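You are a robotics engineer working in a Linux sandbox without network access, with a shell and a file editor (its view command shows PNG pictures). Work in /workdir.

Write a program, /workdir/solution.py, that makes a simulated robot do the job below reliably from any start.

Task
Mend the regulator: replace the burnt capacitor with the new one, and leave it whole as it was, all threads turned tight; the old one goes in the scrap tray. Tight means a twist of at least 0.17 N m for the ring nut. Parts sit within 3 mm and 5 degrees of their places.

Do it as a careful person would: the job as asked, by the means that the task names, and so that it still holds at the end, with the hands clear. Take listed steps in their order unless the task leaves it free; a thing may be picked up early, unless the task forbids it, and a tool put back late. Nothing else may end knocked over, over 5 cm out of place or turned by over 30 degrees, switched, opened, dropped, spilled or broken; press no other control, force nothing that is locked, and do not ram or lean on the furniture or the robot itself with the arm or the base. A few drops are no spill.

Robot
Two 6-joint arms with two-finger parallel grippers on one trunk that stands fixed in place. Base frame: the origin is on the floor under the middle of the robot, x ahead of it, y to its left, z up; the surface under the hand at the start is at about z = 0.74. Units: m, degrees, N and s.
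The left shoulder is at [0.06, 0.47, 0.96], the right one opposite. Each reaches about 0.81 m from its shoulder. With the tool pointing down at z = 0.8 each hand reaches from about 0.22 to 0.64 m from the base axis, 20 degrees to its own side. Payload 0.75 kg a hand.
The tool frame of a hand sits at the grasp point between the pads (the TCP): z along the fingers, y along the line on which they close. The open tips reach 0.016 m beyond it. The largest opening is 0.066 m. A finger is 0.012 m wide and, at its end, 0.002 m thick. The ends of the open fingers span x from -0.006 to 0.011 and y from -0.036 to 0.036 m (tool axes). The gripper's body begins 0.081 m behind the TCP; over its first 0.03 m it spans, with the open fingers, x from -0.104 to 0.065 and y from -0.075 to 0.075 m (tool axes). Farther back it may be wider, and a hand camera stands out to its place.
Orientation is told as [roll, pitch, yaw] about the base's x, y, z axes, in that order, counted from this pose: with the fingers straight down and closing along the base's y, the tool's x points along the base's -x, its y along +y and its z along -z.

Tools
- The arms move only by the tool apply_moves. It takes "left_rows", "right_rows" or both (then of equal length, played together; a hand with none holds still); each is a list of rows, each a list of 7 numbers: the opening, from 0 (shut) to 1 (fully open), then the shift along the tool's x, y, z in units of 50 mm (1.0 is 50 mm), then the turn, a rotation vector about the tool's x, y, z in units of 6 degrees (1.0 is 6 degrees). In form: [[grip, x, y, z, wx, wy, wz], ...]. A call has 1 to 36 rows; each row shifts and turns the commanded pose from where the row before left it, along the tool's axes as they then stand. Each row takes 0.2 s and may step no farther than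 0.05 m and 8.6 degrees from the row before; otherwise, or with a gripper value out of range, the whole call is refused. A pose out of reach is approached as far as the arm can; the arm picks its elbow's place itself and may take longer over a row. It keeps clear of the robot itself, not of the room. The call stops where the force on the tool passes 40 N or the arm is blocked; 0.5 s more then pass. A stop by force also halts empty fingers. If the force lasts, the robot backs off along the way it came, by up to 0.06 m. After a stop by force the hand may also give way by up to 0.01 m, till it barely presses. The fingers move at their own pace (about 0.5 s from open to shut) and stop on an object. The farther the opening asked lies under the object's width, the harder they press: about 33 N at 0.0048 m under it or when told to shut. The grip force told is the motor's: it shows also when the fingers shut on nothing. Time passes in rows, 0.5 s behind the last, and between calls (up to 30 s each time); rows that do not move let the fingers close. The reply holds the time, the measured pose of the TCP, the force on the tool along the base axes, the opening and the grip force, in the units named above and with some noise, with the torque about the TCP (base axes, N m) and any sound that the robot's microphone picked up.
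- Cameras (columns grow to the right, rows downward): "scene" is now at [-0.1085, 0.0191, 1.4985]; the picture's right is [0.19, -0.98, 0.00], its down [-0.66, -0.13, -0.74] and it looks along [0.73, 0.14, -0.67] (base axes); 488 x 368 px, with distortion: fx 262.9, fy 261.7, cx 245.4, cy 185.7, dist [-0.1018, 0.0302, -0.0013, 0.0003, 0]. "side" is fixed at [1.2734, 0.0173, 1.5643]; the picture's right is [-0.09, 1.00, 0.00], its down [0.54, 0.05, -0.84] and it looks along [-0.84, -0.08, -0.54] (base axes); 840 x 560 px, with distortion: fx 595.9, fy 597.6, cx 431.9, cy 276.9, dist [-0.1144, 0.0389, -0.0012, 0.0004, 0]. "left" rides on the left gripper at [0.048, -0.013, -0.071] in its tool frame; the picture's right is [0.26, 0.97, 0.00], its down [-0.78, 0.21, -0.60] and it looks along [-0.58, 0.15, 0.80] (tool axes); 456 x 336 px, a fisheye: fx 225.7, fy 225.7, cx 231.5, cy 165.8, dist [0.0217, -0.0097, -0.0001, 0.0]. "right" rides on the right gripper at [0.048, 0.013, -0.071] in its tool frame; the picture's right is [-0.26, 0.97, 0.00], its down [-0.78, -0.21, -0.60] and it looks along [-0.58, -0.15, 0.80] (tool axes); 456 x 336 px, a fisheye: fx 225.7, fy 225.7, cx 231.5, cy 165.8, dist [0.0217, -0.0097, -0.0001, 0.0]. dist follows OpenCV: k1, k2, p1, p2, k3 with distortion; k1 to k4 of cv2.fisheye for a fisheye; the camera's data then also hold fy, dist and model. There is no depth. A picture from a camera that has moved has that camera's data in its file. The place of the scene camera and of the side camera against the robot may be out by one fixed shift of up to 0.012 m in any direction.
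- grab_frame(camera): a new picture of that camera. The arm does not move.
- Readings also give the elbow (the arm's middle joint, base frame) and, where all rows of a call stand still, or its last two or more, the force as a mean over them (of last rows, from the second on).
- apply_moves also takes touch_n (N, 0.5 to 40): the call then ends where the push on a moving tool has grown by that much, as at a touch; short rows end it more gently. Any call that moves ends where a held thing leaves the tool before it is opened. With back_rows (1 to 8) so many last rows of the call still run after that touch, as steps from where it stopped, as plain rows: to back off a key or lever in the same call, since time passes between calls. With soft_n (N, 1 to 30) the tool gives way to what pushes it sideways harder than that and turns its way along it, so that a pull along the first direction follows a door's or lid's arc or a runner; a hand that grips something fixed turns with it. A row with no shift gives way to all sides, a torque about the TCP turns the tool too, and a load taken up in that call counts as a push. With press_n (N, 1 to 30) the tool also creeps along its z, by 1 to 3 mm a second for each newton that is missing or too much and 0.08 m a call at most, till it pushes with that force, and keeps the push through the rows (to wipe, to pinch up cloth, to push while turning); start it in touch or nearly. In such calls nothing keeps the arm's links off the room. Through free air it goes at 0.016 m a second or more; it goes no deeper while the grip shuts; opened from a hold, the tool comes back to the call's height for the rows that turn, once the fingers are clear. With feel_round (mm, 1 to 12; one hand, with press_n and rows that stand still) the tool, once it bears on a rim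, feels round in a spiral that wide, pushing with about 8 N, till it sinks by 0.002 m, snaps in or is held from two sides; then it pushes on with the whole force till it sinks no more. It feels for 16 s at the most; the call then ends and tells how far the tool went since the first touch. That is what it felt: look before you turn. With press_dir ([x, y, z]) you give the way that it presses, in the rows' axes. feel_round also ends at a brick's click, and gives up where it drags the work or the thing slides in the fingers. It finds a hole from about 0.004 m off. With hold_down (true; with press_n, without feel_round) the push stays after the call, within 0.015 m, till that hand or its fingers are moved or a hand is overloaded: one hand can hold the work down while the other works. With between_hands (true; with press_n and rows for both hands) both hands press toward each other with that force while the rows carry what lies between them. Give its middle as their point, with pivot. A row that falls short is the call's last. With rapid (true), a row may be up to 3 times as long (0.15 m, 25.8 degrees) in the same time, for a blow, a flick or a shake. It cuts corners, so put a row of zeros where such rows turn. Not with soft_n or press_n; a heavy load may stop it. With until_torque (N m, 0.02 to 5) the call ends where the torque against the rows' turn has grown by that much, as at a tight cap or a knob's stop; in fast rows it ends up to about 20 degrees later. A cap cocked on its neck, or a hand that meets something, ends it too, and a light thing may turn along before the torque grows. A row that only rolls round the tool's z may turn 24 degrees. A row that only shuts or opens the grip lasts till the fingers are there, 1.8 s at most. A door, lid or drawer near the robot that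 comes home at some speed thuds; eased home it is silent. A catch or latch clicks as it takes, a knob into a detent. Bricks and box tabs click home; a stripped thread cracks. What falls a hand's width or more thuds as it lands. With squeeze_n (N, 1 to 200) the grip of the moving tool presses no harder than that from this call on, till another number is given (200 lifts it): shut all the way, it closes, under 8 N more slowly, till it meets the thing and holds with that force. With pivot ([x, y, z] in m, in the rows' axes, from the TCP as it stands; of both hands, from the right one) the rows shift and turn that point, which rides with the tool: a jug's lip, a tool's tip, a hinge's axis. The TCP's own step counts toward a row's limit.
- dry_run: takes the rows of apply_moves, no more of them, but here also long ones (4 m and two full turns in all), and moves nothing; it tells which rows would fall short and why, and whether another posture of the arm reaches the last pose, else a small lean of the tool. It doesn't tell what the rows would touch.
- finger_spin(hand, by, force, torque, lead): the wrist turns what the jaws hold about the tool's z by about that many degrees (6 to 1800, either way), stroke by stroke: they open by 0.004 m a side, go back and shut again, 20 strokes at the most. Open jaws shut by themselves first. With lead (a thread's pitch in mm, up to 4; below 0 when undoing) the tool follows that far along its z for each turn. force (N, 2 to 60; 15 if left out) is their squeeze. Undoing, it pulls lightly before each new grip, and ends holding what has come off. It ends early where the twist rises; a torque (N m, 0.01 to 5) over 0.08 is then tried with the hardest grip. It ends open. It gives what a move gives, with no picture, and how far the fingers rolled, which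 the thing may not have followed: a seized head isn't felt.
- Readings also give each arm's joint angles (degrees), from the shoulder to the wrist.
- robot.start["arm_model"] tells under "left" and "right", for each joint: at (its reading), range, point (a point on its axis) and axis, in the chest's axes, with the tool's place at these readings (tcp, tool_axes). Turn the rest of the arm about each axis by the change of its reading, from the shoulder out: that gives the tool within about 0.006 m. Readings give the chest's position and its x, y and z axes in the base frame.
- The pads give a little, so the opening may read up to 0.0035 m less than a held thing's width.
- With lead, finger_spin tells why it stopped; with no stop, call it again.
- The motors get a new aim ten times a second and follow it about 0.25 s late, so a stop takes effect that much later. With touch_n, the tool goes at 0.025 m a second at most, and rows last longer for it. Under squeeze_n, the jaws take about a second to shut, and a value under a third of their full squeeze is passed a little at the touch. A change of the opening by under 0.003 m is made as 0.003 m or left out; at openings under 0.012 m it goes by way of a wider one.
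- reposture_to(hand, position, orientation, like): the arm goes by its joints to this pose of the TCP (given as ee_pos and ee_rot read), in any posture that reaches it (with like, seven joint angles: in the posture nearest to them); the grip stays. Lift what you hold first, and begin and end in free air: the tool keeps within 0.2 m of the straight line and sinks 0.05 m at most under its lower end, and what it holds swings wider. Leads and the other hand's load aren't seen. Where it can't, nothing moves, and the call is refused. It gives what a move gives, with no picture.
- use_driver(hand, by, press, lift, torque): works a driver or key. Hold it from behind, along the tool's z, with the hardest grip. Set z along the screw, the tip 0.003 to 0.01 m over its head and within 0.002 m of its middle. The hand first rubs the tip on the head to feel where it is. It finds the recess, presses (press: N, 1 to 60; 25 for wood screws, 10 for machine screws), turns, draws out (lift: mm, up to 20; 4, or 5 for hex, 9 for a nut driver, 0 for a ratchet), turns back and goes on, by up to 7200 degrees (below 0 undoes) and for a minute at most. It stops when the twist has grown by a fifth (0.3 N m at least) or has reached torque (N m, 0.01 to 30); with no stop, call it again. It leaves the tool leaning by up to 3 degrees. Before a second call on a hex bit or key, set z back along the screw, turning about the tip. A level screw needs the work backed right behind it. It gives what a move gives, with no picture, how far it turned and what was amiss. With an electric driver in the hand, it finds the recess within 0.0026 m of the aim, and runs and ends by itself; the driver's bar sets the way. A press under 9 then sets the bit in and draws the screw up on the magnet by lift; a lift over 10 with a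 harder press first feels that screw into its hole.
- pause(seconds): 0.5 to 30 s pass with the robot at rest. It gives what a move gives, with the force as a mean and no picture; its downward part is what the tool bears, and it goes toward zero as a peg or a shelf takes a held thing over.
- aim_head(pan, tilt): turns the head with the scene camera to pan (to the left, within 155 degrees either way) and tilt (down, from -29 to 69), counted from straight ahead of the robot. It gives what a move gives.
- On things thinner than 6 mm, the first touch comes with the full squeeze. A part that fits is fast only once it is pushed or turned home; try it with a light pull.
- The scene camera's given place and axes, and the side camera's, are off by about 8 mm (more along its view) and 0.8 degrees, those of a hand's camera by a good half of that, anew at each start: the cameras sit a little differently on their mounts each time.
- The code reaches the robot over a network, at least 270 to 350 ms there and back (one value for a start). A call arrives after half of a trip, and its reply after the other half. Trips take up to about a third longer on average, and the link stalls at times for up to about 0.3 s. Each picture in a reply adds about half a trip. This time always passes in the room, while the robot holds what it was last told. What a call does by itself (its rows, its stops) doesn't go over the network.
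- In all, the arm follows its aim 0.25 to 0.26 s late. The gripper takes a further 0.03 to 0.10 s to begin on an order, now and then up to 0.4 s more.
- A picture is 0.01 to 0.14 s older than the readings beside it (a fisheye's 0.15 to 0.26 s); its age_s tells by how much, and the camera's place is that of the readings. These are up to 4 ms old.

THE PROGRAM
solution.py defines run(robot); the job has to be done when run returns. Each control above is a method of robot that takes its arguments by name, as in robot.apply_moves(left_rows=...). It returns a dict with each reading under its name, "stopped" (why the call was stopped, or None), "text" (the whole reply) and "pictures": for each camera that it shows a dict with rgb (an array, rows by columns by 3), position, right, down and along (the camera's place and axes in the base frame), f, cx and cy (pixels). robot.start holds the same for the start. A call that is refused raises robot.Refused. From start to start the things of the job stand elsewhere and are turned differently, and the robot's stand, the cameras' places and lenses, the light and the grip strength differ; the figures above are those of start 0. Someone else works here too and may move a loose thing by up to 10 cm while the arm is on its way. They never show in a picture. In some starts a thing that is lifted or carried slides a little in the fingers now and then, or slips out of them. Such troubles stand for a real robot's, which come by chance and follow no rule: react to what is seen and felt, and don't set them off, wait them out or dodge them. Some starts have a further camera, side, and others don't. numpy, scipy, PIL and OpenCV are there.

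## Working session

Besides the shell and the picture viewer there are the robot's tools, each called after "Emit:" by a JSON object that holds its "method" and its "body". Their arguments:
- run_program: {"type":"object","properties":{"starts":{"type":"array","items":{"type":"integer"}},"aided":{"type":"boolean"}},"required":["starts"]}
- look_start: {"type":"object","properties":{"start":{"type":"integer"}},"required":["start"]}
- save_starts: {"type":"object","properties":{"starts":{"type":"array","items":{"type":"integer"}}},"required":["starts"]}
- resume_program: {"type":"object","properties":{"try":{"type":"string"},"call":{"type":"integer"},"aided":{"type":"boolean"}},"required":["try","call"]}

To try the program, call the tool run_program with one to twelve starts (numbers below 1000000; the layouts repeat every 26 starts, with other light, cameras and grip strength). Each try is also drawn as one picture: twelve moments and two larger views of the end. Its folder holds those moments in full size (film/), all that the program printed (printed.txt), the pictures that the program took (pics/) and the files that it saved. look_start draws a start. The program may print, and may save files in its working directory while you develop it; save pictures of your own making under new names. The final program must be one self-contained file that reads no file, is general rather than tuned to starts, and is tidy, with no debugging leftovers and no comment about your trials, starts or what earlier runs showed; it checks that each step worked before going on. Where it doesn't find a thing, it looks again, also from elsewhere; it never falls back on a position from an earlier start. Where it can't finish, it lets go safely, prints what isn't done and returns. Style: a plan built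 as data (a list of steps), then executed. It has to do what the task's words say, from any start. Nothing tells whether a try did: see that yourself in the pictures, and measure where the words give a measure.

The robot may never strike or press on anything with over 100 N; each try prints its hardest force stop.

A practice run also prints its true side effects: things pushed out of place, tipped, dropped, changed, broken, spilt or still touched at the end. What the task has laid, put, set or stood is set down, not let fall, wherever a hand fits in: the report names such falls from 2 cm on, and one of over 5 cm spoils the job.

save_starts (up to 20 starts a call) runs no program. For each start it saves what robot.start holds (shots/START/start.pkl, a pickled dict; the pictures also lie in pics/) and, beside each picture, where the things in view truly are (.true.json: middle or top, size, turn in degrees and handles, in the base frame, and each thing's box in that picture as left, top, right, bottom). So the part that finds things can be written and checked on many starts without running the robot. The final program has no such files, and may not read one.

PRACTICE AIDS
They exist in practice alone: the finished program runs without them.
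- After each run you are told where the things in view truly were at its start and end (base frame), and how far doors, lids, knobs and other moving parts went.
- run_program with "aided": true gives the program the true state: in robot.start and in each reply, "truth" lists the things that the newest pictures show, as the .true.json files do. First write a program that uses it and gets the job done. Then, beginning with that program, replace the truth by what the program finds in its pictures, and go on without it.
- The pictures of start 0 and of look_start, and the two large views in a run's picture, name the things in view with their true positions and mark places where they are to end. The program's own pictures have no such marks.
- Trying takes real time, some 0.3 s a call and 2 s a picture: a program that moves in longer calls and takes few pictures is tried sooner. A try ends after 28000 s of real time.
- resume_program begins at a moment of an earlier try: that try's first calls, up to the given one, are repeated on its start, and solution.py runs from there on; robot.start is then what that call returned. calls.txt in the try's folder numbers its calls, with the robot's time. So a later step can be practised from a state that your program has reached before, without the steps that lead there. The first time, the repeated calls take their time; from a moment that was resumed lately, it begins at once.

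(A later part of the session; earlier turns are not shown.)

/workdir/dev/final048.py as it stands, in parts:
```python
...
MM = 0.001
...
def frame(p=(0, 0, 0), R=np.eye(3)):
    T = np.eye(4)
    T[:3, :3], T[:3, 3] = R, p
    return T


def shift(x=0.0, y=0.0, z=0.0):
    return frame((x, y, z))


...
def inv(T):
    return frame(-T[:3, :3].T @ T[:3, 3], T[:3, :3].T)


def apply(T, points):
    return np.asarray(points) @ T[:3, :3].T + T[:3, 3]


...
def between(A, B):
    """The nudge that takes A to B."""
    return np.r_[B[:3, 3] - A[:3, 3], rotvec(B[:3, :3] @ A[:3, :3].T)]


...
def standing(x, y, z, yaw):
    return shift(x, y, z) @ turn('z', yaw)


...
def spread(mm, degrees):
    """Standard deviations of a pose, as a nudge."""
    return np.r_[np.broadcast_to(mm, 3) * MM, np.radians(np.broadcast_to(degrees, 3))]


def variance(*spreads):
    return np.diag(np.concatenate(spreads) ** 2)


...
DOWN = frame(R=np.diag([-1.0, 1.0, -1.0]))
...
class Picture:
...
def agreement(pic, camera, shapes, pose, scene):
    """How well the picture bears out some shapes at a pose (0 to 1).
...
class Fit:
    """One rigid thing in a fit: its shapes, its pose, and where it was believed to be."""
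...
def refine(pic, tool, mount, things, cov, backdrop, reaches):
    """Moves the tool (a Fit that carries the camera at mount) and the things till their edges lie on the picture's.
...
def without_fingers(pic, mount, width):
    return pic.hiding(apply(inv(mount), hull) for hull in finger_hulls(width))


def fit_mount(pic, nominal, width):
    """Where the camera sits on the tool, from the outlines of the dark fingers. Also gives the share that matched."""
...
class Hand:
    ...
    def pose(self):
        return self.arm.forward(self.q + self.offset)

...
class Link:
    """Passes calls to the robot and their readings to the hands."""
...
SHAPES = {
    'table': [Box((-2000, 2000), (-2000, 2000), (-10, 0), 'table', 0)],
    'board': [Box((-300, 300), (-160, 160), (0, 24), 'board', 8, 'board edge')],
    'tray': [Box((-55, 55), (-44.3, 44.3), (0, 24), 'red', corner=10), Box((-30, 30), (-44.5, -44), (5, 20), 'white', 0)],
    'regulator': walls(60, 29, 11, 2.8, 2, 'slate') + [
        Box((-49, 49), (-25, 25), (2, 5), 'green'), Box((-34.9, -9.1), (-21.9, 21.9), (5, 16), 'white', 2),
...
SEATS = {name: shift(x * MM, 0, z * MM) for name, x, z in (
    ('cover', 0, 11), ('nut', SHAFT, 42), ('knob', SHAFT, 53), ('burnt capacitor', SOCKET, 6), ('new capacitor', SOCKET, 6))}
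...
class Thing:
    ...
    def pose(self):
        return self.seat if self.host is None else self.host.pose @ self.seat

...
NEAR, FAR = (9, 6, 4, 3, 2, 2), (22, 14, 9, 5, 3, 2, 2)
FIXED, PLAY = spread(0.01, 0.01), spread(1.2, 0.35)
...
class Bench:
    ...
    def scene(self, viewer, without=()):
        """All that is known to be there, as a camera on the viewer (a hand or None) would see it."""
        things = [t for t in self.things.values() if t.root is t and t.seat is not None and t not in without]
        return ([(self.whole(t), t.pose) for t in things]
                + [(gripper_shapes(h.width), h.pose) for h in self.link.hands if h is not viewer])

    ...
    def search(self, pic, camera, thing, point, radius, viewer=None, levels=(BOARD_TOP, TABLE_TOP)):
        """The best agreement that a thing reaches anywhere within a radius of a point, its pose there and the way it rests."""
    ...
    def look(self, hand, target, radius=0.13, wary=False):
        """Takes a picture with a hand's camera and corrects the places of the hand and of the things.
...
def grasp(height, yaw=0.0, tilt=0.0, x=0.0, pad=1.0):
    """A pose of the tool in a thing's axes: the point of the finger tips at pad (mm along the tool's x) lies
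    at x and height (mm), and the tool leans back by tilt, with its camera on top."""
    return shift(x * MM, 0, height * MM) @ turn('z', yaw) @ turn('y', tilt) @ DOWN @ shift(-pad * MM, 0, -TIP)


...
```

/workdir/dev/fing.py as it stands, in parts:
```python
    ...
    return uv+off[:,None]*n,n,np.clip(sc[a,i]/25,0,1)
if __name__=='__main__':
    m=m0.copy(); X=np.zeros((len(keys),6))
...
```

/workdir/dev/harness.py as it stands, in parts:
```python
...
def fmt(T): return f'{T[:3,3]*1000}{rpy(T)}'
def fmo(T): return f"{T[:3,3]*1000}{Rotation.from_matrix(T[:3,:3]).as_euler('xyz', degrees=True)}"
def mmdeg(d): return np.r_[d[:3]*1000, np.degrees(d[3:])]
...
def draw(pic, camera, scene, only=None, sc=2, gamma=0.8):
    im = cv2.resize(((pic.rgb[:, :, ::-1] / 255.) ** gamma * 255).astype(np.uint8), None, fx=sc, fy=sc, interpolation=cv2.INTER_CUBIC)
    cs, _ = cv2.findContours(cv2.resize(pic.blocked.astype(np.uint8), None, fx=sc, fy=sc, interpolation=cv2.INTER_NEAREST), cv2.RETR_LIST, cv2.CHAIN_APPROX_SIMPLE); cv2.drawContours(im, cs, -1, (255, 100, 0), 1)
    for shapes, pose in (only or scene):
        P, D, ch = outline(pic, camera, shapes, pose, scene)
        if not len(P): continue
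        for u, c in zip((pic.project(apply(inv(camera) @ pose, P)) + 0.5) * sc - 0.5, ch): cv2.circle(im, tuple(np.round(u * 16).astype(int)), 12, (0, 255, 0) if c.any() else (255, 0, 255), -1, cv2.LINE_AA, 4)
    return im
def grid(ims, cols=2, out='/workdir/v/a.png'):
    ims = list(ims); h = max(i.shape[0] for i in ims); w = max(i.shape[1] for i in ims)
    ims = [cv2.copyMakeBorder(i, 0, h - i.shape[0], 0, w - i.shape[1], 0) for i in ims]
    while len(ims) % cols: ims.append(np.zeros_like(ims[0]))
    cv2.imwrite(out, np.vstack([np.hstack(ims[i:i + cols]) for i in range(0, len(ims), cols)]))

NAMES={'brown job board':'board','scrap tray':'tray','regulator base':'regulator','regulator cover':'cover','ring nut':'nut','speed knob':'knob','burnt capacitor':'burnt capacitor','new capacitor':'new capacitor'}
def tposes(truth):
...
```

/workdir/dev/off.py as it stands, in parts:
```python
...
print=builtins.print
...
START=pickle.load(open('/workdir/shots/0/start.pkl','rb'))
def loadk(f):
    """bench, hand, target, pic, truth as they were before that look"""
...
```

```bash
cd /workdir/dev; cat > t50.py <<'EOF'
from off import *
import json
def load(p):
    d=json.load(open(p+'.json')); d['rgb']=cv2.imread(p+'.png')[:,:,::-1].copy(); return Picture(d)
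D='/workdir/runs/048_start62/pics/'
p0=load(D+'000_right')
# nominal mount from start0
class R: start=START
h=Link(R).hands[1]; nominal=inv(h.read)@Picture(START['pictures']['right']).told
mount,ok=fit_mount(p0,nominal,.066); print(ok,mmdeg(between(nominal,mount)))
reg=standing(.31,-.026,.74,-92); ims=[]
for n in ('297','299'):
    pic=load(D+n+'_right'); read=pic.told@inv(nominal); pic=without_fingers(pic,mount,.0348)
    seat=inv(grasp(22,0,42,pad=4)); 
    print('read',fmt(read))
    best=None
    for dx,dy,dz in itertools.product((-8,0,8),repeat=3):
        tool=Fit(None,shift(dx*MM,dy*MM,dz*MM)@read); f=Fit(SHAPES['regulator'],reg)
        bd=[(SHAPES['table'],shift(z=.74)),(SHAPES['new capacitor'],tool.pose@seat)]
        refine(pic,tool,mount,[f],variance(spread(8,4),FIXED),bd,FAR)
        s=agreement(pic,tool.pose@mount,f.shapes,f.pose,bd+[(f.shapes,f.pose)])
        if best is None or s>best[0]: best=s,tool.pose
    s,T=best; print(n,'tool',fmt(T),round(s,2))
    for t in (35,42):
      for deg in (.3,3,10):
        seat=inv(grasp(22,0,t,pad=4)); f=Fit(SHAPES['new capacitor'],seat); bd=[(SHAPES['table'],inv(T)@shift(z=.74)),(SHAPES['regulator'],inv(T)@reg)]
        refine(pic,Fit(None,np.eye(4)),mount,[f],variance(FIXED,spread((3,.3,3),(.3,deg,.1))),bd,FAR)
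        print('  ',t,deg,round(agreement(pic,mount,f.shapes,f.pose,bd+[(f.shapes,f.pose)]),2),mmdeg(between(seat,f.pose)),fmo(inv(reg@SEATS['new capacitor'])@T@f.pose))
    ims.append(draw(pic,T@mount,[(SHAPES['regulator'],reg),(f.shapes,T@f.pose)],sc=2))
grid(ims)
EOF
python t50.py
```

```text
0.9883720874786377 [ 0.2 -4.2 -3.4  0.   0.1  0.2]
read [307.2 -14.1 824.2][ -2.   41.9 -93.1]
297 tool [309.1 -18.3 819.3][ -0.4  40.5 -91.6] 0.66
   35 0.3 0.48 [-2.1  0.   4.7 -0.   0.1  0. ] [-2.7 -1.6 36.9][-0.3  5.6  0.7]
   35 3 0.46 [-0.1 -0.  -0.9 -0.   0.2 -0. ] [-0.6 -1.6 42.4][-0.3  5.7  0.7]
   35 10 0.67 [ 0.3 -0.  -0.6 -0.   1.2 -0. ] [-1.  -1.6 42.4][-0.3  6.7  0.7]
   42 0.3 0.44 [-0.7 -0.1 -1.5 -0.   0.  -0. ] [ 3.  -1.6 42.4][-0.3 -1.5  0.7]
   42 3 0.45 [-0.4 -0.1 -1.5 -0.   0.6 -0. ] [ 2.8 -1.6 42.6][-0.3 -0.9  0.7]
   42 10 0.52 [-2.4 -0.1 -4.6 -0.  -6.1 -0. ] [ 6.3 -1.5 43.7][-0.3 -7.6  0.8]
read [308.7 -10.7 796.3][ -1.7  41.9 -93.4]
299 tool [310.9 -16.7 794.2][  0.2  41.7 -92.1] 0.62
   35 0.3 0.55 [-0.9  0.1  2.7 -0.   0.1  0. ] [-4.7  0.8 14.4][ 0.2  6.7 -0.3]
   35 3 0.54 [ 1.5  0.  -0.8 -0.  -1.1  0. ] [-4.1  0.8 18.6][ 0.2  5.5 -0.3]
   35 10 0.54 [ 1.4  0.  -0.8 -0.  -1.3  0. ] [-4.1  0.8 18.6][ 0.2  5.4 -0.3]
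   42 0.3 0.4 [-0.5 -0.  -2.   0.   0.  -0. ] [ 0.8  0.7 18. ][ 0.2 -0.3 -0.2]
   42 3 0.64 [-1.6  0.  -3.8  0.  -3.7 -0. ] [ 2.8  0.7 18.6][ 0.1 -4.  -0.3]
   42 10 0.59 [-2.8  0.  -2.8  0.  -6.8 -0. ] [ 3.1  0.8 17.1][ 0.2 -7.1 -0.3]
```

View /workdir/v/a.png

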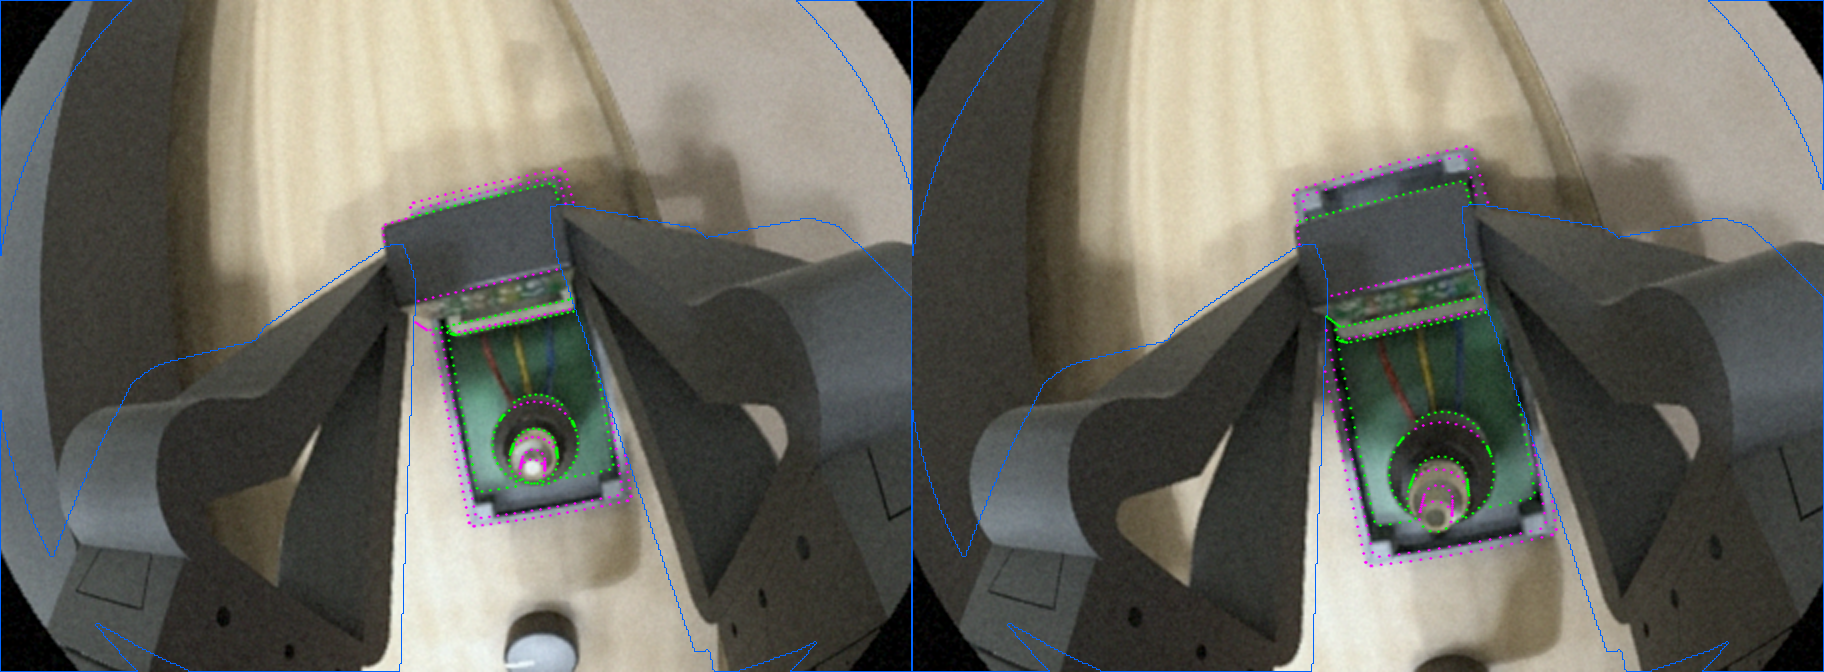

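```bash
cd /workdir/dev; cat >> t50.py <<'EOF'
ims=[]
for n,T in (('297',shift(.3091,-.0183,.8193)@frame(R=Rotation.from_euler('xyz',[-.4,40.5,-91.6],degrees=True).as_matrix())@DOWN),('299',shift(.3109,-.0167,.7942)@frame(R=Rotation.from_euler('xyz',[.2,41.7,-92.1],degrees=True).as_matrix())@DOWN)):
    pic=without_fingers(load(D+n+'_right'),mount,.0348)
    seat=inv(grasp(22,0,42,pad=4)); f=Fit(SHAPES['new capacitor'],seat); bd=[(SHAPES['table'],inv(T)@shift(z=.74)),(SHAPES['regulator'],inv(T)@reg)]
    refine(pic,Fit(None,np.eye(4)),mount,[f],variance(FIXED,spread((3,.3,3),(.3,.3,.1))),bd,FAR)
    raw=cv2.resize(((pic.rgb[:, :, ::-1] / 255.) ** .6 * 255).astype(np.uint8),None,fx=6,fy=6,interpolation=cv2.INTER_CUBIC)
    im=draw(pic,mount,bd+[(f.shapes,f.pose)],only=[(f.shapes,f.pose)],sc=6,gamma=.6)
    ims+=[raw[480:1150,1080:1830],im[480:1150,1080:1830]]
grid(ims)
EOF
python t50.py >/dev/null
```

```text
(no output)
```

View /workdir/v/a.png

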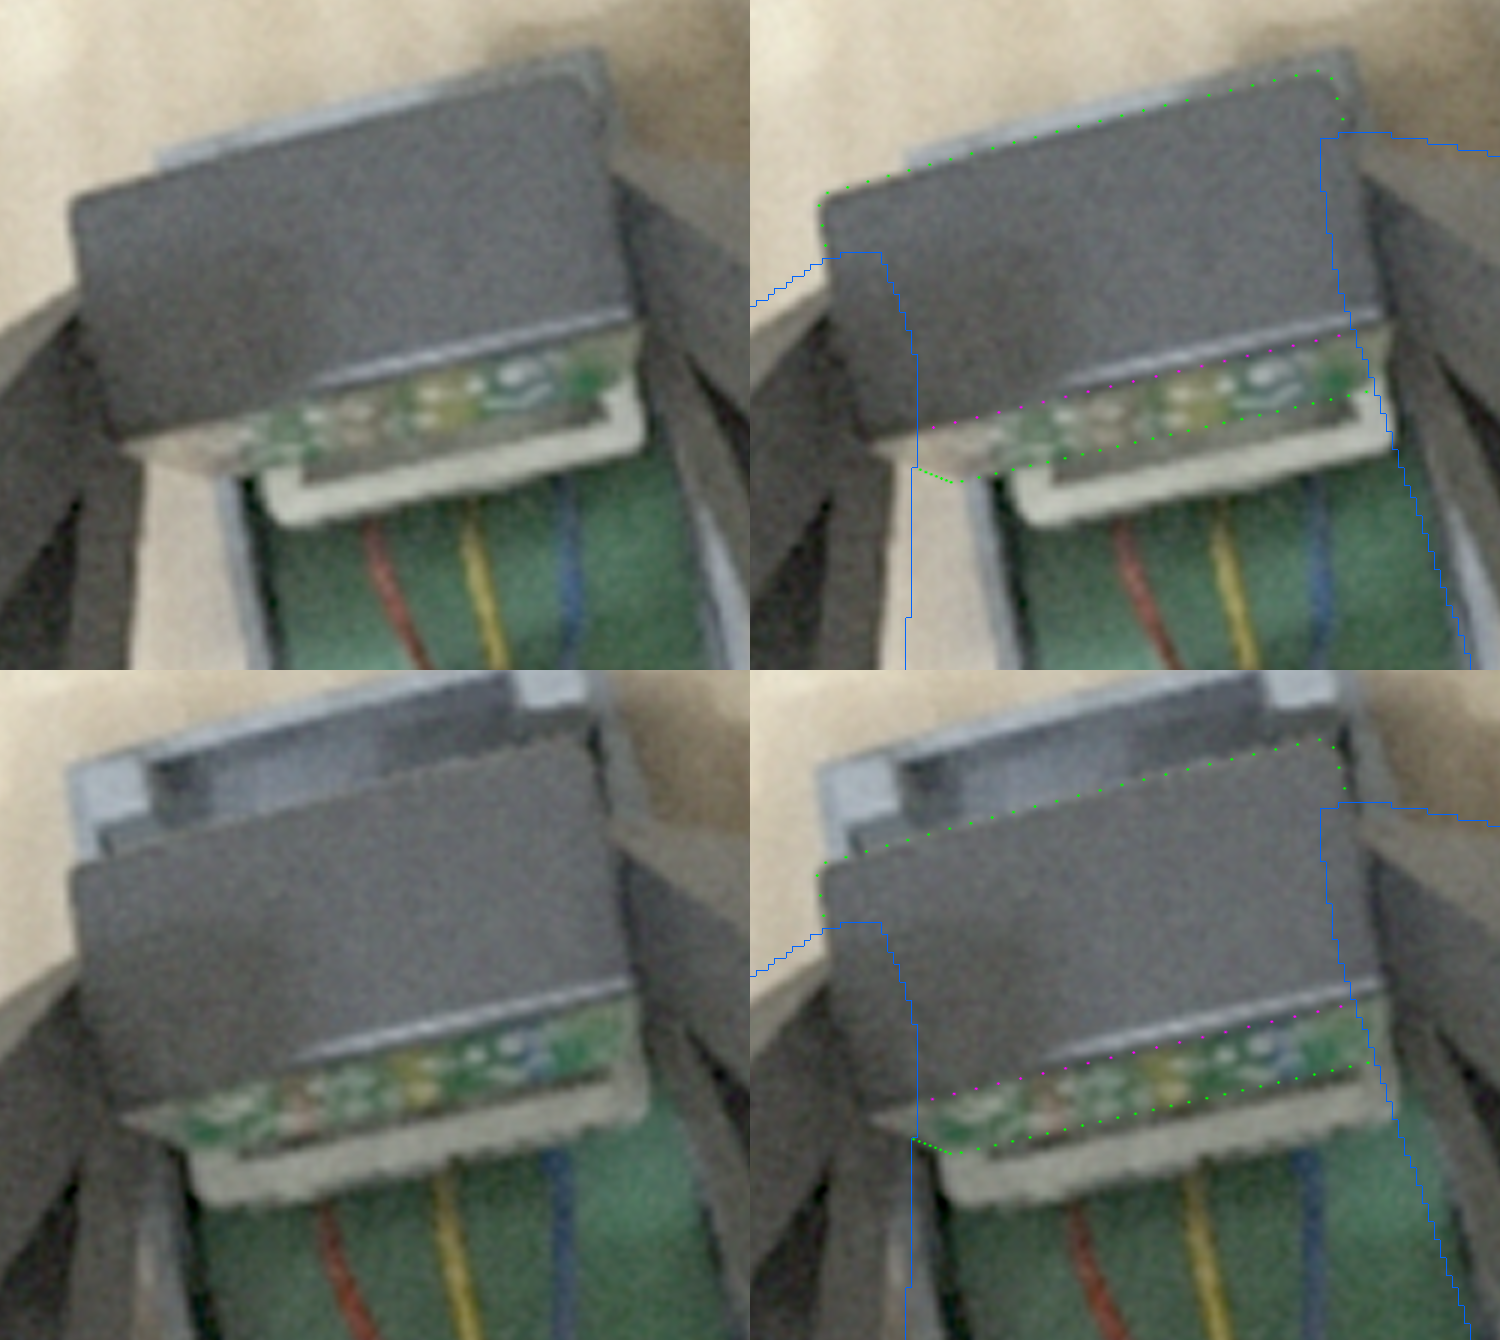

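```bash
cd /workdir; python - <<'EOF'
import glob,re,collections,numpy as np
tot=collections.Counter()
for f in sorted(glob.glob('runs/0[34][0-9]_*/dbg.txt')):
    if int(f[5:8])<32: continue
    L=open(f).read().splitlines(); n=0; T=''
    for i,l in enumerate(L):
        if l.startswith('#'): n=l.split()[0]
        if l.startswith('     T:'): T=l
        m=re.match(r'\s+grip (.*?) ([-0-9.]+) moved \[(.*?)\] seat',l)
        if m:
            v=np.array(m[3].split(),float); tot[m[1]]+=1
            if abs(v[4])>1.2 or np.linalg.norm(v[:3])>2.5:
                t=[x.strip() for x in T[7:].split('|') if x.strip().startswith(m[1][:5])]
                print(f[5:-8],n,m[1],m[2],v,re.sub(' +',' ',t[0]) if t else '')
print(tot)
EOF
```

```text
032_start20 #256 new capacitor 0.42 [-1.7 -0.  -1.   0.  -3.8 -0. ] new c seat[-1 1 21] y1 t0
032_start23 #215 cover 0.79 [-0.1 -0.   3.8 -0.   0.1  0. ] cover [314 -20 814] y-91 t1
032_start24 #231 burnt capacitor 0.56 [-2.6 -0.   0.1  0.  -0.  -0. ] burnt [ 428 -135 826] y-101 t0
032_start5 #319 new capacitor 0.73 [ 1.   0.   1.2  0.   2.9 -0. ] new c [202 50 868] y117 t31
034_start27 #251 new capacitor 0.63 [-2.6  0.   4.4 -0.  -0.1  0. ] new c seat[ 1 0 44] y0 t4
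034_start28 #240 burnt capacitor 0.48 [-0.2  0.1 -1.   0.   1.5  0. ] burnt [496 -82 825] y-110 t0
034_start29 #326 cover 0.45 [-1.4  0.9  3.4  0.4  2.3 -0. ] cover [ 294 -300 756] y-90 t4
034_start31 #484 knob 0.67 [ -1.1   0.   -0.   -0.  -10.9   0. ] knob seat[-6 -2 14] y7 t10
034_start31 #496 knob 0.31 [ -1.6  -0.2   2.   -0.  -17.3  -0. ] knob seat[-35 9 41] y-10 t55
034_start31 #498 knob 0.56 [ -1.4   0.   -4.2   0.  -14.9  -0. ] knob seat[-34 10 41] y-10 t55
034_start31 #550 knob 0.5 [ 7.4  0.3 -6.3  0.1 -5.8  0. ] knob seat[0 0 0] y-6 t0
034_start5 #228 cover 0.76 [ 0.4 -0.   4.8  0.1  0.3 -0. ] cover seat[-1 -1 59] y0 t1
034_start5 #251 burnt capacitor 0.59 [-0.2  0.1  0.3  0.   1.3  0. ] burnt seat[-3 -1 26] y0 t0
034_start5 #274 new capacitor 0.56 [-2.6  0.   4.5 -0.   0.6  0. ] new c seat[-2 0 19] y-1 t0
039_start37 #233 cover 0.83 [ 0.3 -0.1  3.4 -0.2  0.1  0. ] cover [316 -27 813] y-89 t1
039_start38 #244 burnt capacitor 0.76 [-1.4  0.   2.4  0.  -0.  -0. ] burnt [529 -33 815] y-130 t4
039_start41 #232 burnt capacitor 0.68 [ 1.1  0.   1.7  0.   3.5 -0. ] burnt seat[-2 1 37] y-1 t1
039_start42 #226 cover 0.37 [ 0.7  0.1 -3.2  0.1 -0.3 -0. ] cover [ 293 -291 771] y-87 t1
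039_start42 #496 knob 0.75 [-0.8 -0.   0.3  0.5 -2.9 -1.7] knob seat[ 1 0 24] y0 t1
041_start43 #228 burnt capacitor 0.65 [-0.   0.1  0.8  0.   1.8  0. ] burnt seat[-3 2 34] y0 t1
041_start45 #26 regulator 0.74 [-4.1 -0.  17.8 -0.2  0.1  0. ] regul [318 -15 751] y-90 t1
042_start49 #245 burnt capacitor 0.6 [-0.1  0.1  0.2  0.   1.4  0. ] burnt seat[-3 1 24] y0 t1
042_start50 #203 cover 0.83 [ 0.1 -0.   4.1 -0.1  0.1  0. ] cover [313 -31 815] y-93 t1
042_start50 #230 burnt capacitor 0.66 [ 0.4  0.   0.8  0.   2.  -0. ] burnt seat[-4 1 29] y0 t1
042_start50 #254 new capacitor 0.48 [-1.2  0.   5.8 -0.   0.8 -0. ] new c seat[-1 -1 18] y0 t1
042_start51 #214 cover 0.84 [ 1.8 -0.1 -2.  -0.1  0.   0. ] cover [315 -22 816] y-90 t1
042_start51 #259 new capacitor 0.6 [-1.9  0.   4.4  0.  -0.3 -0. ] new c seat[ 3 -3 46] y0 t5
042_start53 #229 burnt capacitor 0.63 [0.7 0.1 1.4 0.  2.4 0. ] burnt seat[-6 1 31] y0 t0
042_start54 #209 cover 0.59 [ 0.1  0.   3.5 -0.   0.2  0. ] cover [ 295 -299 760] y-90 t1
042_start57 #19 regulator 0.76 [ 1.6  0.1 -2.   0.1  0.1  0.1] regul [317 -20 761] y-92 t1
042_start57 #253 new capacitor 0.45 [-0.7 -0.1  5.9  0.   0.4 -0. ] new c seat[ 0 -1 15] y0 t3
042_start58 #206 cover 0.61 [ 0.1  0.1  3.2 -0.1  0.1  0. ] cover [ 293 -296 761] y-90 t1
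042_start59 #228 burnt capacitor 0.61 [0.  0.1 0.6 0.  1.7 0. ] burnt seat[-1 1 23] y0 t1
042_start59 #279 cover 0.81 [ 0.1 -0.   3.1  0.   0.1 -0. ] cover seat[ 3 0 37] y0 t1
042_start60 #232 burnt capacitor 0.59 [0.9 0.1 1.7 0.  3.9 0. ] burnt seat[-4 3 25] y1 t0
042_start60 #285 cover 0.8 [ 0.  -0.   2.6 -0.1  0.   0. ] cover seat[ 3 -2 35] y1 t1
047_start3 #328 nut 0.59 [ 2.7 -0.2  1.2 -0.  -0.  -0. ] nut [ 292 -201 760] y-59 t3
047_start6 #284 cover 0.75 [-0.3  0.   3.2  0.   0.2  0. ] cover seat[ 2 0 38] y0 t1
049_start62 #257 new capacitor 0.38 [-2.6  0.   0.8  0.  -4.7 -0. ] new c seat[ 1 0 48] y0 t0
049_start65 #206 cover 0.58 [ 0.   0.   3.2 -0.   0.   0. ] cover [ 303 -292 759] y-89 t1
049_start65 #231 burnt capacitor 0.7 [-0.3  0.1 -0.2  0.   3.5  0. ] burnt [430 -86 827] y-170 t1
Counter({'knob': 250, 'nut': 242, 'cover': 170, 'burnt capacitor': 127, 'new capacitor': 126, 'regulator': 113})
```

```bash
cd /workdir; python - <<'EOF'
import glob,re,collections,numpy as np
for f in sorted(glob.glob('runs/0[34][0-9]_*/dbg.txt')):
    if int(f[5:8])<34: continue
    s=open(f).read()
    m=re.search(r"===== refit \('new capacitor',\)(.*?)(===== |\Z)",s,re.S)
    if not m: continue
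    out=[];T=''
    for l in m[1].splitlines():
        if l.startswith('     T:'): T=l
        g=re.match(r'\s+grip (.*?) ([-0-9.]+) moved \[(.*?)\] seat',l)
        if g:
            v=np.array(g[3].split(),float); t=[x.strip() for x in T[7:].split('|') if x.strip().startswith('new c')]
            out.append(f"{g[2]}({v[0]:.1f},{v[2]:.1f},{v[4]:.0f}°) "+(re.sub(' +',' ',t[0][6:]) if t else ''))
        if l.startswith('!!!!'): out.append('!'+l[24:60])
        if 'snap' in l: out.append('SNAP'+re.search(r'F\[.*?\]',l)[0].split()[-1])
    print(f[5:-8],' | '.join(out)[:330])
EOF
```

```text
034_start26 0.54(-0.1,0.3,-0°) seat[ 2 -2 52] y-2 t0 | 0.56(-0.2,0.1,0°) seat[ 1 -1 21] y-2 t0 | SNAP19.4]
034_start27 0.63(-2.6,4.4,-0°) seat[ 1 0 44] y0 t4 | 0.73(0.2,0.0,-0°) seat[ 0 -1 21] y0 t3 | SNAP12.6]
034_start28 0.43(1.5,1.0,-0°) seat[ 2 -4 49] y-1 t0 | 0.41(-0.1,0.1,-0°) seat[ 0 3 18] y0 t0 | SNAP14.9]
034_start29 0.47(1.0,0.5,-0°) seat[-1 -1 49] y0 t1 | 0.45(-0.0,0.0,0°) seat[ 0 0 20] y0 t1 | SNAP19.6]
034_start30 0.63(0.9,0.8,-0°) seat[ 2 0 49] y0 t0 | 0.63(-0.0,0.2,-0°) seat[ 1 1 21] y1 t0 | SNAP12.2]
034_start31 0.48(0.8,0.0,-0°) seat[ 2 0 52] y0 t1 | 0.46(1.8,1.0,0°) seat[ 1 0 21] y1 t1 | SNAP16.4]
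034_start32 0.45(0.5,0.8,0°) seat[ 2 0 48] y-2 t1 | 0.42(-0.3,-0.2,-0°) seat[ 0 2 23] y-2 t1 | SNAP18.1]
034_start33 0.53(0.9,1.7,0°) seat[ 0 0 51] y1 t0 | 0.55(0.6,-0.0,-0°) seat[ 2 1 20] y1 t1 | !: the new capacitor does not go home | 0.4(-0.0,-0.1,0°) seat[-10 1 52] y0 t0 | 0.51(0.0,-0.2,-0°) seat[ 3 -2 20] y1 t0 | SNAP20.5]
034_start34 0.56(0.2,1.6,0°) seat[ 2 -1 53] y0 t1 | 0.43(-0.2,0.5,0°) seat[ 0 3 22] y1 t1 | !: the new capacitor does not go home | 0.36(0.0,0.2,0°) seat[ 9 0 59] y-1 t34 | 0.31(-0.0,0.1,-0°) seat[ 6 1 32] y1 t34 | !: the new capacitor does not go home | 0.36(-0.0,0.1,0°) seat[ 0 1 58] y-1 t34 | 0.33(0.0,0.0,-0°) seat[-2 0 27] y1 t34 | !: t
034_start35 0.51(0.4,0.2,-0°) seat[ 3 -1 51] y-1 t0 | 0.47(-0.2,0.8,0°) seat[ 0 0 21] y-1 t0 | SNAP17.6]
034_start36 0.42(0.4,0.7,-0°) seat[ 0 0 49] y0 t0 | 0.52(-0.2,0.5,0°) seat[ 0 -2 20] y0 t0 | SNAP17.8]
034_start5 0.55(1.3,0.5,0°) seat[ 1 -1 50] y-2 t1 | 0.56(-2.6,4.5,1°) seat[-2 0 19] y-1 t0 | SNAP13.6]
039_start37 0.71(0.1,1.0,-0°) seat[ 0 -3 48] y1 t0 | 0.62(-0.1,0.5,-0°) seat[ 1 -2 19] y1 t1 | SNAP15.4]
039_start38 0.55(0.2,0.5,0°) seat[ 0 2 53] y-2 t0 | 0.51(1.2,0.7,0°) seat[-1 0 19] y-2 t0 | !: the new capacitor does not go home | 0.54(0.2,-0.1,0°) seat[ 5 2 52] y-2 t2 | 0.51(0.1,-0.0,0°) seat[ 2 -2 19] y-1 t2 | SNAP15.3]
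039_start39 0.46(0.2,0.8,0°) seat[ 3 1 51] y1 t1 | 0.42(0.7,0.6,0°) seat[ 1 1 19] y2 t0 | SNAP17.5]
039_start40 !: the new capacitor slipped out of t | !: the new capacitor was not found | !: the new capacitor was not found | !: the new capacitor was not found | !: the new capacitor was not found | !: the new capacitor was not found | !: the new capacitor was not found | !: the new capacitor was not found | !: the new capacitor was not fo
039_start42 0.43(1.7,1.0,-0°) seat[-1 1 51] y1 t2 | 0.37(-0.1,0.2,0°) seat[-1 0 20] y2 t1 | SNAP18.5]
041_start43 !: the new capacitor has been moved | !: the new capacitor slipped out of t | 0.69(-0.4,0.1,0°) seat[ 0 1 47] y180 t0 | 0.63(-0.0,0.3,-0°) seat[ 0 0 22] y180 t0 | SNAP18.1]
041_start44 !: the new capacitor slipped out of t | !: the fingers missed the new capacit | !: the fingers missed the new capacit | !: the fingers missed the new capacit | !: the fingers missed the new capacit | !: the fingers missed the new capacit | !: the fingers missed the new capacit | !: the fingers missed the new capacit | !: the fin
041_start45 0.61(0.0,0.6,-0°) seat[ 0 -2 49] y1 t0 | 0.67(-0.4,0.4,-0°) seat[ 1 -1 20] y1 t1 | SNAP15.7]
041_start47 0.61(-0.3,0.7,-0°) seat[ 2 2 47] y0 t1 | 0.7(-0.1,0.5,-0°) seat[ 2 0 20] y0 t1 | SNAP]
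042_start49 0.45(-0.3,0.3,0°) seat[ 1 -2 49] y0 t1 | 0.51(-0.2,0.5,0°) seat[ 0 1 22] y0 t1 | SNAP10.1]
042_start50 0.53(-0.4,0.3,-0°) seat[ 2 -2 51] y0 t1 | 0.48(-1.2,5.8,1°) seat[-1 -1 18] y0 t1 | SNAP15.7]
042_start51 0.6(-1.9,4.4,-0°) seat[ 3 -3 46] y0 t5 | 0.67(0.1,-0.1,0°) seat[ 1 -2 22] y1 t4 | SNAP15.4]
042_start52 0.74(0.6,0.7,-0°) seat[-1 -2 49] y-2 t0 | 0.55(-0.1,0.1,-0°) seat[ 1 1 20] y-1 t1 | SNAP16.4]
042_start53 !: the new capacitor is not where it  | !: the new capacitor is not where it  | !: the new capacitor is not where it  | !: the new capacitor is not where it  | !: the new capacitor is not where it  | !: the new capacitor is not where it  | !: the new capacitor is not where it  | !: the new capacitor is not where it  | !: the new
042_start54 0.7(-0.4,0.5,-0°) seat[-2 -1 50] y-1 t1 | 0.55(-0.3,0.2,-0°) seat[ 0 1 21] y-1 t0 | SNAP16.7]
042_start55 0.47(1.0,1.2,-0°) seat[ 0 1 51] y-1 t1 | 0.54(-0.1,0.3,0°) seat[-1 0 23] y-1 t0 | !: the new capacitor does not go home | 0.45(1.0,-0.3,1°) seat[-5 -2 51] y0 t1 | 0.68(-0.4,0.2,-0°) seat[ 2 -3 20] y0 t0 | SNAP19.4]
042_start56 0.57(0.1,0.9,0°) seat[ 3 -2 51] y0 t0 | 0.5(-0.1,0.2,-0°) seat[ 0 -1 20] y0 t1 | SNAP16.2]
042_start57 0.43(-1.0,-0.8,-0°) seat[ 1 -1 50] y0 t2 | 0.45(-0.7,5.9,0°) seat[ 0 -1 15] y0 t3 | SNAP]
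042_start58 0.66(0.8,0.4,-0°) seat[-1 0 47] y-1 t1 | 0.6(-0.1,-0.1,0°) seat[ 2 -2 22] y-1 t0 | SNAP12.3]
042_start59 0.49(1.0,1.9,0°) seat[-3 -1 50] y0 t0 | 0.45(0.5,0.4,0°) seat[ 3 1 21] y0 t0 | SNAP14.7]
042_start60 0.63(-0.2,0.8,0°) seat[ 2 -1 53] y-1 t1 | 0.52(-0.2,0.2,0°) seat[-1 0 23] y-1 t0 | SNAP15.2]
049_start62 0.38(-2.6,0.8,-5°) seat[ 1 0 48] y0 t0 | 0.48(0.3,-0.4,-0°) seat[-1 -1 21] y1 t5 | SNAP16.7]
049_start64 0.7(-0.2,0.4,-0°) seat[ 0 -2 49] y-1 t0 | 0.65(-0.3,-0.5,0°) seat[ 0 -1 21] y-1 t0 | SNAP]
049_start65 0.5(1.3,1.8,0°) seat[ 0 1 49] y0 t0 | 0.46(0.6,0.2,0°) seat[ 2 1 25] y0 t0 | SNAP20.1]
```

```bash
cd /workdir/dev; cat > t51.py <<'EOF'
from off import *
import glob,re
def cases():
    out=[]
    for d in sorted(glob.glob('/workdir/runs/0[34][0-9]_*/')):
        if int(d.split('/')[-2][:3])<31 or not os.path.exists(d+'dbg.txt'): continue
        m=re.search(r"===== refit \('new capacitor',\)(.*?)(===== |\Z)",open(d+'dbg.txt').read(),re.S)
        if not m: continue
        ns=[];n=None
        for l in m[1].splitlines():
            if l.startswith('#'): n=int(l.split()[0][1:])
            if l.strip().startswith('grip new'): ns.append(n)
        fs=[f'{d}k_{n:03d}.pkl' for n in ns[:2]]
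        if len(fs)==2 and all(map(os.path.exists,fs)): out.append(fs)
    return out
def evaluate(fs,shapes=None,show=False):
    seat=None; res=[]; ims=[]
    for f in fs:
        b,hand,target,pic,tp=loadk(f); cap=b['new capacitor']
        if target.name!='regulator' or cap.host is not hand: return None
        if shapes: cap.shapes=shapes
        if seat is not None: cap.seat=seat
        first=cap.seat
        truth={t['name']:t for t in pickle.load(open(f,'rb'))[6] if 'centre' in t}
        g=b.check_grip; sc=[]
        b.check_grip=lambda p,h: sc.append(g(p,h))
        b.look(hand,target,0); seat=cap.seat
        if 'regulator base' not in truth or 'new capacitor' not in truth: return None
        r,c=truth['regulator base'],truth['new capacitor']
        true=apply(inv(standing(*r['centre'][:2],.74,r['yaw'])),c['centre'])
        est=apply(inv(target.pose)@cap.pose,[0,0,.0155])
        res.append((sc[0],(est-true)*1e3,c['tilt'],mmdeg(between(first,seat))))
        if show: ims.append(draw(pic,hand.pose@hand.mount,b.scene(hand),only=[(cap.shapes,cap.pose)],sc=4,gamma=.6)[300:780,720:1240])
    return res,ims
if __name__=='__main__':
    E=[];IM=[]
    for fs in cases():
        r=evaluate(fs,show=True)
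        if r: 
            r,ims=r; print(fs[0].split('/')[-2],*[f'{s:.2f} {e} t{t} mv{m[[0,2,4]]} |' for s,e,t,m in r]); E.append(r[1][1]); cv2.putText(ims[1],fs[0].split('/')[-2],(5,25),0,.8,(0,255,255),2); IM.append(ims[1])
    E=np.array(E); print(len(E),np.round(E.mean(0),2).tolist(),np.round(E.std(0),2).tolist())
    grid(IM[-24:-12],4)
EOF
time python t51.py
```

```text
031_start12 0.52 [ 0.1  3.6 -0.9] t1 mv[-0.3  0.   0.1] | 0.42 [-1.  -0.  -3.7] t1 mv[-3.1  0.3 -4.4] |
031_start13 0.74 [ 0.3 -0.3 -1.2] t0 mv[-0.   0.7 -0. ] | 0.71 [ 0.4 -0.3 -1.6] t0 mv[-0.1  0.3 -0. ] |
031_start14 0.51 [-0.8 14.7 -2.3] t1 mv[0.1 1.1 0.1] | 0.37 [ 0.5 -0.4 -3.2] t1 mv[-0.1 -0.1  0. ] |
031_start15 0.46 [-0.1  0.6 -5.3] t178 mv[1.7 1.4 3.4] | 0.40 [ 0.3 -0.2 -6.4] t179 mv[-0.2  0.1  0. ] |
031_start16 0.72 [-0.1  0.6 -0.8] t0 mv[ 0.2  1.1 -0. ] | 0.63 [ 0.9  0.9 -0.2] t0 mv[-0.2 -1.   0. ] |
031_start17 0.33 [ 0.7  0.3 -1.3] t0 mv[ 0.2  0.4 -0. ] | 0.40 [-0.2  0.2 -0.7] t6 mv[1.2 0.8 0. ] |
031_start18 0.54 [ 0.2 -0.2 -2.9] t1 mv[ 1.2  0.4 -0. ] | 0.43 [-1.2 -0.2 -3.4] t1 mv[0.5 1.3 0.1] |
031_start19 0.75 [-0.3  1.1 -1.5] t0 mv[ 0.3  0.6 -0. ] | 0.68 [-0.9  0.7 -1.3] t0 mv[-0.1  0.2 -0. ] |
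031_start20 0.38 [ 1.4 -0.3 -4.5] t179 mv[-0.9  0.2  0. ] | 0.55 [-0.2  0.2 -5.7] t173 mv[-0.2  0.5  0. ] |
031_start21 0.62 [-0.5  0.2 -1.3] t5 mv[-1.7  4.8 -0. ] | 0.65 [-0.7  0.2 -2. ] t4 mv[ 0.1  0.2 -0. ] |
031_start5 0.48 [ 0.2 -0.9 -7.4] t179 mv[-0.9 -0.4  0.1] | 0.53 [ 2.2 -0.8 -7.5] t179 mv[1.5 0.6 0.1] |
031_start9 0.54 [-0.2 -0.  -1.3] t1 mv[-0.4 -0.1  0. ] | 0.52 [-0.8 -0.  -2.2] t1 mv[-0.2  0.2  0. ] |
032_start15 0.61 [ 0.7  0.7 -1.6] t3 mv[-0.  -0.1  0. ] | 0.69 [ 1.1  0.4 -1.9] t4 mv[-0.1  0.1 -0. ] |
032_start17 0.47 [ 0.1 -0.4 -0.7] t1 mv[ 0.1  0.5 -0. ] | 0.42 [ 0.3 -0.1 -0.6] t0 mv[-0.1 -0.1 -0. ] |
032_start20 0.43 [ 1.  -0.3 -0.7] t1 mv[-0.1  0.4  0. ] | 0.47 [-1.1  0.4 -1.2] t0 mv[1.3 1.5 0.1] |
032_start22 0.78 [ 0.4  0.4 -1.5] t0 mv[-0.2  0.6 -0. ] | 0.66 [ 1.  -0.4 -1.2] t1 mv[ 0.   0.3 -0. ] |
032_start23 0.82 [-0.1  0.3 -0.9] t0 mv[ 1.2  0.5 -0. ] | 0.77 [ 0.2  0.3 -0.8] t0 mv[-0.1  0.   0. ] |
032_start24 0.47 [-1.9 -0.5 -0.9] t1 mv[1.8 1.5 0. ] | 0.47 [-3.1 -0.1 -0.1] t1 mv[ 0.9  0.1 -0.1] |
032_start25 0.81 [-0.5 -0.5 -2.1] t0 mv[ 0.8  0.4 -0. ] | 0.73 [-0.4 -0.4 -1.5] t0 mv[-0.  0. -0.] |
032_start5 0.57 [ 34.6 178.9  -1. ] t2 mv[-0.5 -0.2  0. ] | 0.89 [ 35.1 177.8  -2. ] t36 mv[-1.5 -0.2  0. ] |
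034_start26 0.54 [-0.5 -0.4  0.5] t0 mv[-0.1  0.3 -0. ] | 0.56 [-0.7  0.4  0.2] t0 mv[-0.2  0.1  0. ] |
034_start27 0.63 [-0.4 -0.5 -2.3] t4 mv[-2.6  4.4 -0.1] | 0.74 [-0.8 -0.2 -2. ] t3 mv[ 0.2  0.  -0. ] |
034_start28 0.42 [1.6 0.  0.3] t0 mv[ 1.5  1.  -0. ] | 0.41 [ 1.3 -0.6 -0.7] t0 mv[-0.1  0.1 -0. ] |
034_start29 0.47 [ 0.6  0.8 -1.7] t1 mv[ 1.   0.5 -0. ] | 0.45 [ 0.5  0.2 -1.5] t1 mv[-0.  0.  0.] |
034_start30 0.63 [-0.2  0.1 -1.6] t0 mv[ 0.9  0.8 -0. ] | 0.63 [-0.2  0.3 -1.4] t0 mv[-0.   0.2 -0. ] |
034_start31 0.49 [ 0.2 -0.7 -0.9] t1 mv[ 0.8  0.  -0. ] | 0.46 [ 2.3  0.3 -0.8] t1 mv[1.8 1.  0. ] |
034_start32 0.45 [-0.5 -1.1 -0.5] t1 mv[0.5 0.8 0. ] | 0.41 [-1.  -1.2 -1.5] t1 mv[-0.3 -0.4 -0.1] |
034_start33 0.53 [-1.9  0.4 -1.4] t0 mv[1.  1.7 0.1] | 0.54 [-2.   0.4 -0.6] t1 mv[ 0.6  0.  -0. ] |
034_start34 0.56 [ 0.   0.1 -2.9] t1 mv[0.2 1.6 0.1] | 0.41 [ 0.2 -0.  -3.1] t1 mv[-0.2  0.6  0.1] |
034_start35 0.51 [ 0.2  0.4 -1.8] t0 mv[ 0.4  0.2 -0.1] | 0.48 [-0.2  0.2 -2.3] t0 mv[-0.2  0.8  0. ] |
034_start36 0.40 [ 0.3  0.2 -1.4] t0 mv[ 0.4  0.8 -0. ] | 0.52 [ 0.1  0.1 -1.8] t0 mv[-0.2  0.5  0. ] |
034_start5 0.55 [ 1.1 -0.  -0.3] t1 mv[1.3 0.5 0.1] | 0.56 [ 1.9 -0.1 -5.3] t0 mv[-2.6  4.5  0.6] |
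039_start37 0.72 [ 0.8  1.1 -0.2] t0 mv[ 0.1  1.  -0. ] | 0.62 [ 0.8  0.8 -1.2] t1 mv[-0.1  0.4 -0. ] |
039_start38 0.55 [ 0.7 -0.7 -0.5] t0 mv[0.2 0.5 0. ] | 0.51 [ 1.9 -0.3 -1.1] t0 mv[1.1 0.7 0. ] |
039_start39 0.46 [-0.3  0.4 -1.2] t1 mv[0.2 0.9 0.1] | 0.43 [-1.  -0.3 -0.3] t0 mv[0.7 0.6 0. ] |
039_start42 0.43 [-0.6 -0.2  0.8] t2 mv[ 1.7  1.  -0. ] | 0.37 [-1.2 -0.4  0.9] t1 mv[-0.   0.1  0. ] |
041_start43 0.69 [-0.5 -0.7 -0.3] t0 mv[-0.4  0.1  0. ] | 0.63 [ 0.7 -0.5 -0.9] t0 mv[-0.   0.3 -0. ] |
041_start45 0.61 [ 0.2  0.2 -1.4] t0 mv[ 0.   0.6 -0. ] | 0.66 [-0.1  0.7 -1.1] t1 mv[-0.4  0.4 -0. ] |
041_start47 0.61 [ 0.7 -0.4 -0.9] t1 mv[-0.3  0.7 -0. ] | 0.70 [-0.3 -0.2 -1.5] t1 mv[-0.1  0.5 -0. ] |
042_start49 0.45 [ 0.3 -0.  -1.1] t1 mv[-0.3  0.3  0. ] | 0.50 [ 0.  -0.4 -1.5] t1 mv[-0.2  0.5  0. ] |
042_start50 0.53 [ 0.4 -0.  -1.4] t1 mv[-0.4  0.3 -0. ] | 0.51 [-1.4  0.2 -6.1] t1 mv[-1.2  5.8  0.9] |
042_start51 0.60 [-1.5 -0.2 -3. ] t5 mv[-1.9  4.4 -0.3] | 0.66 [-1.2 -0.5 -2.7] t4 mv[ 0.1 -0.1  0. ] |
042_start52 0.74 [-0.9  0.1 -1.4] t0 mv[ 0.6  0.7 -0. ] | 0.55 [ 0.3 -0.5 -1.4] t1 mv[-0.1  0.1 -0. ] |
042_start54 0.70 [-0.  -0.1 -0.4] t1 mv[-0.4  0.5 -0. ] | 0.55 [ 0.9 -0.8 -0.6] t0 mv[-0.3  0.2 -0. ] |
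042_start55 0.47 [-0.2  0.5 -0.8] t1 mv[ 1.   1.2 -0. ] | 0.54 [ 0.1  0.8 -1.2] t0 mv[-0.1  0.3  0. ] |
042_start56 0.53 [ 0.2  0.5 -1.1] t0 mv[0.  0.9 0. ] | 0.50 [-0.   0.1 -1.6] t1 mv[-0.1  0.2 -0. ] |
042_start57 0.42 [-1.1 -0.9  2.3] t2 mv[-0.9 -0.8 -0.1] | 0.45 [ 2.6 -0.4 -3.1] t3 mv[-0.7  5.9  0.4] |
042_start58 0.66 [-0.4 -0.6 -1.3] t1 mv[ 0.8  0.4 -0. ] | 0.60 [-0.2 -0.6 -1.1] t0 mv[-0.1 -0.1  0. ] |
042_start59 0.49 [-0.9 -0.3 -2.1] t0 mv[1.  1.9 0.1] | 0.44 [-2.4 -0.3 -1.5] t0 mv[0.5 0.4 0. ] |
042_start60 0.62 [ 0.4 -0.2 -3.4] t1 mv[-0.2  0.8  0.1] | 0.52 [ 0.9 -0.8 -3.3] t0 mv[-0.2  0.2  0. ] |
049_start62 0.32 [-0.6  0.3 -2.5] t0 mv[-1.6  4.2 -0.2] | 0.51 [-1.2 -0.1 -2.2] t5 mv[ 0.4 -0.4  0. ] |
049_start64 0.70 [ 0.1 -0.2 -1.1] t0 mv[-0.2  0.4 -0. ] | 0.65 [ 0.3 -0.1 -1. ] t0 mv[-0.3 -0.5  0. ] |
049_start65 0.50 [-2.1 -0.5 -1.1] t0 mv[1.3 1.8 0.1] | 0.46 [-2.9 -0.2 -1.2] t0 mv[0.6 0.2 0. ] |
53 [0.57, 3.28, -1.93] [4.93, 24.2, 1.67]
real	0m37.910s
user	0m37.884s
sys	0m0.317s
```

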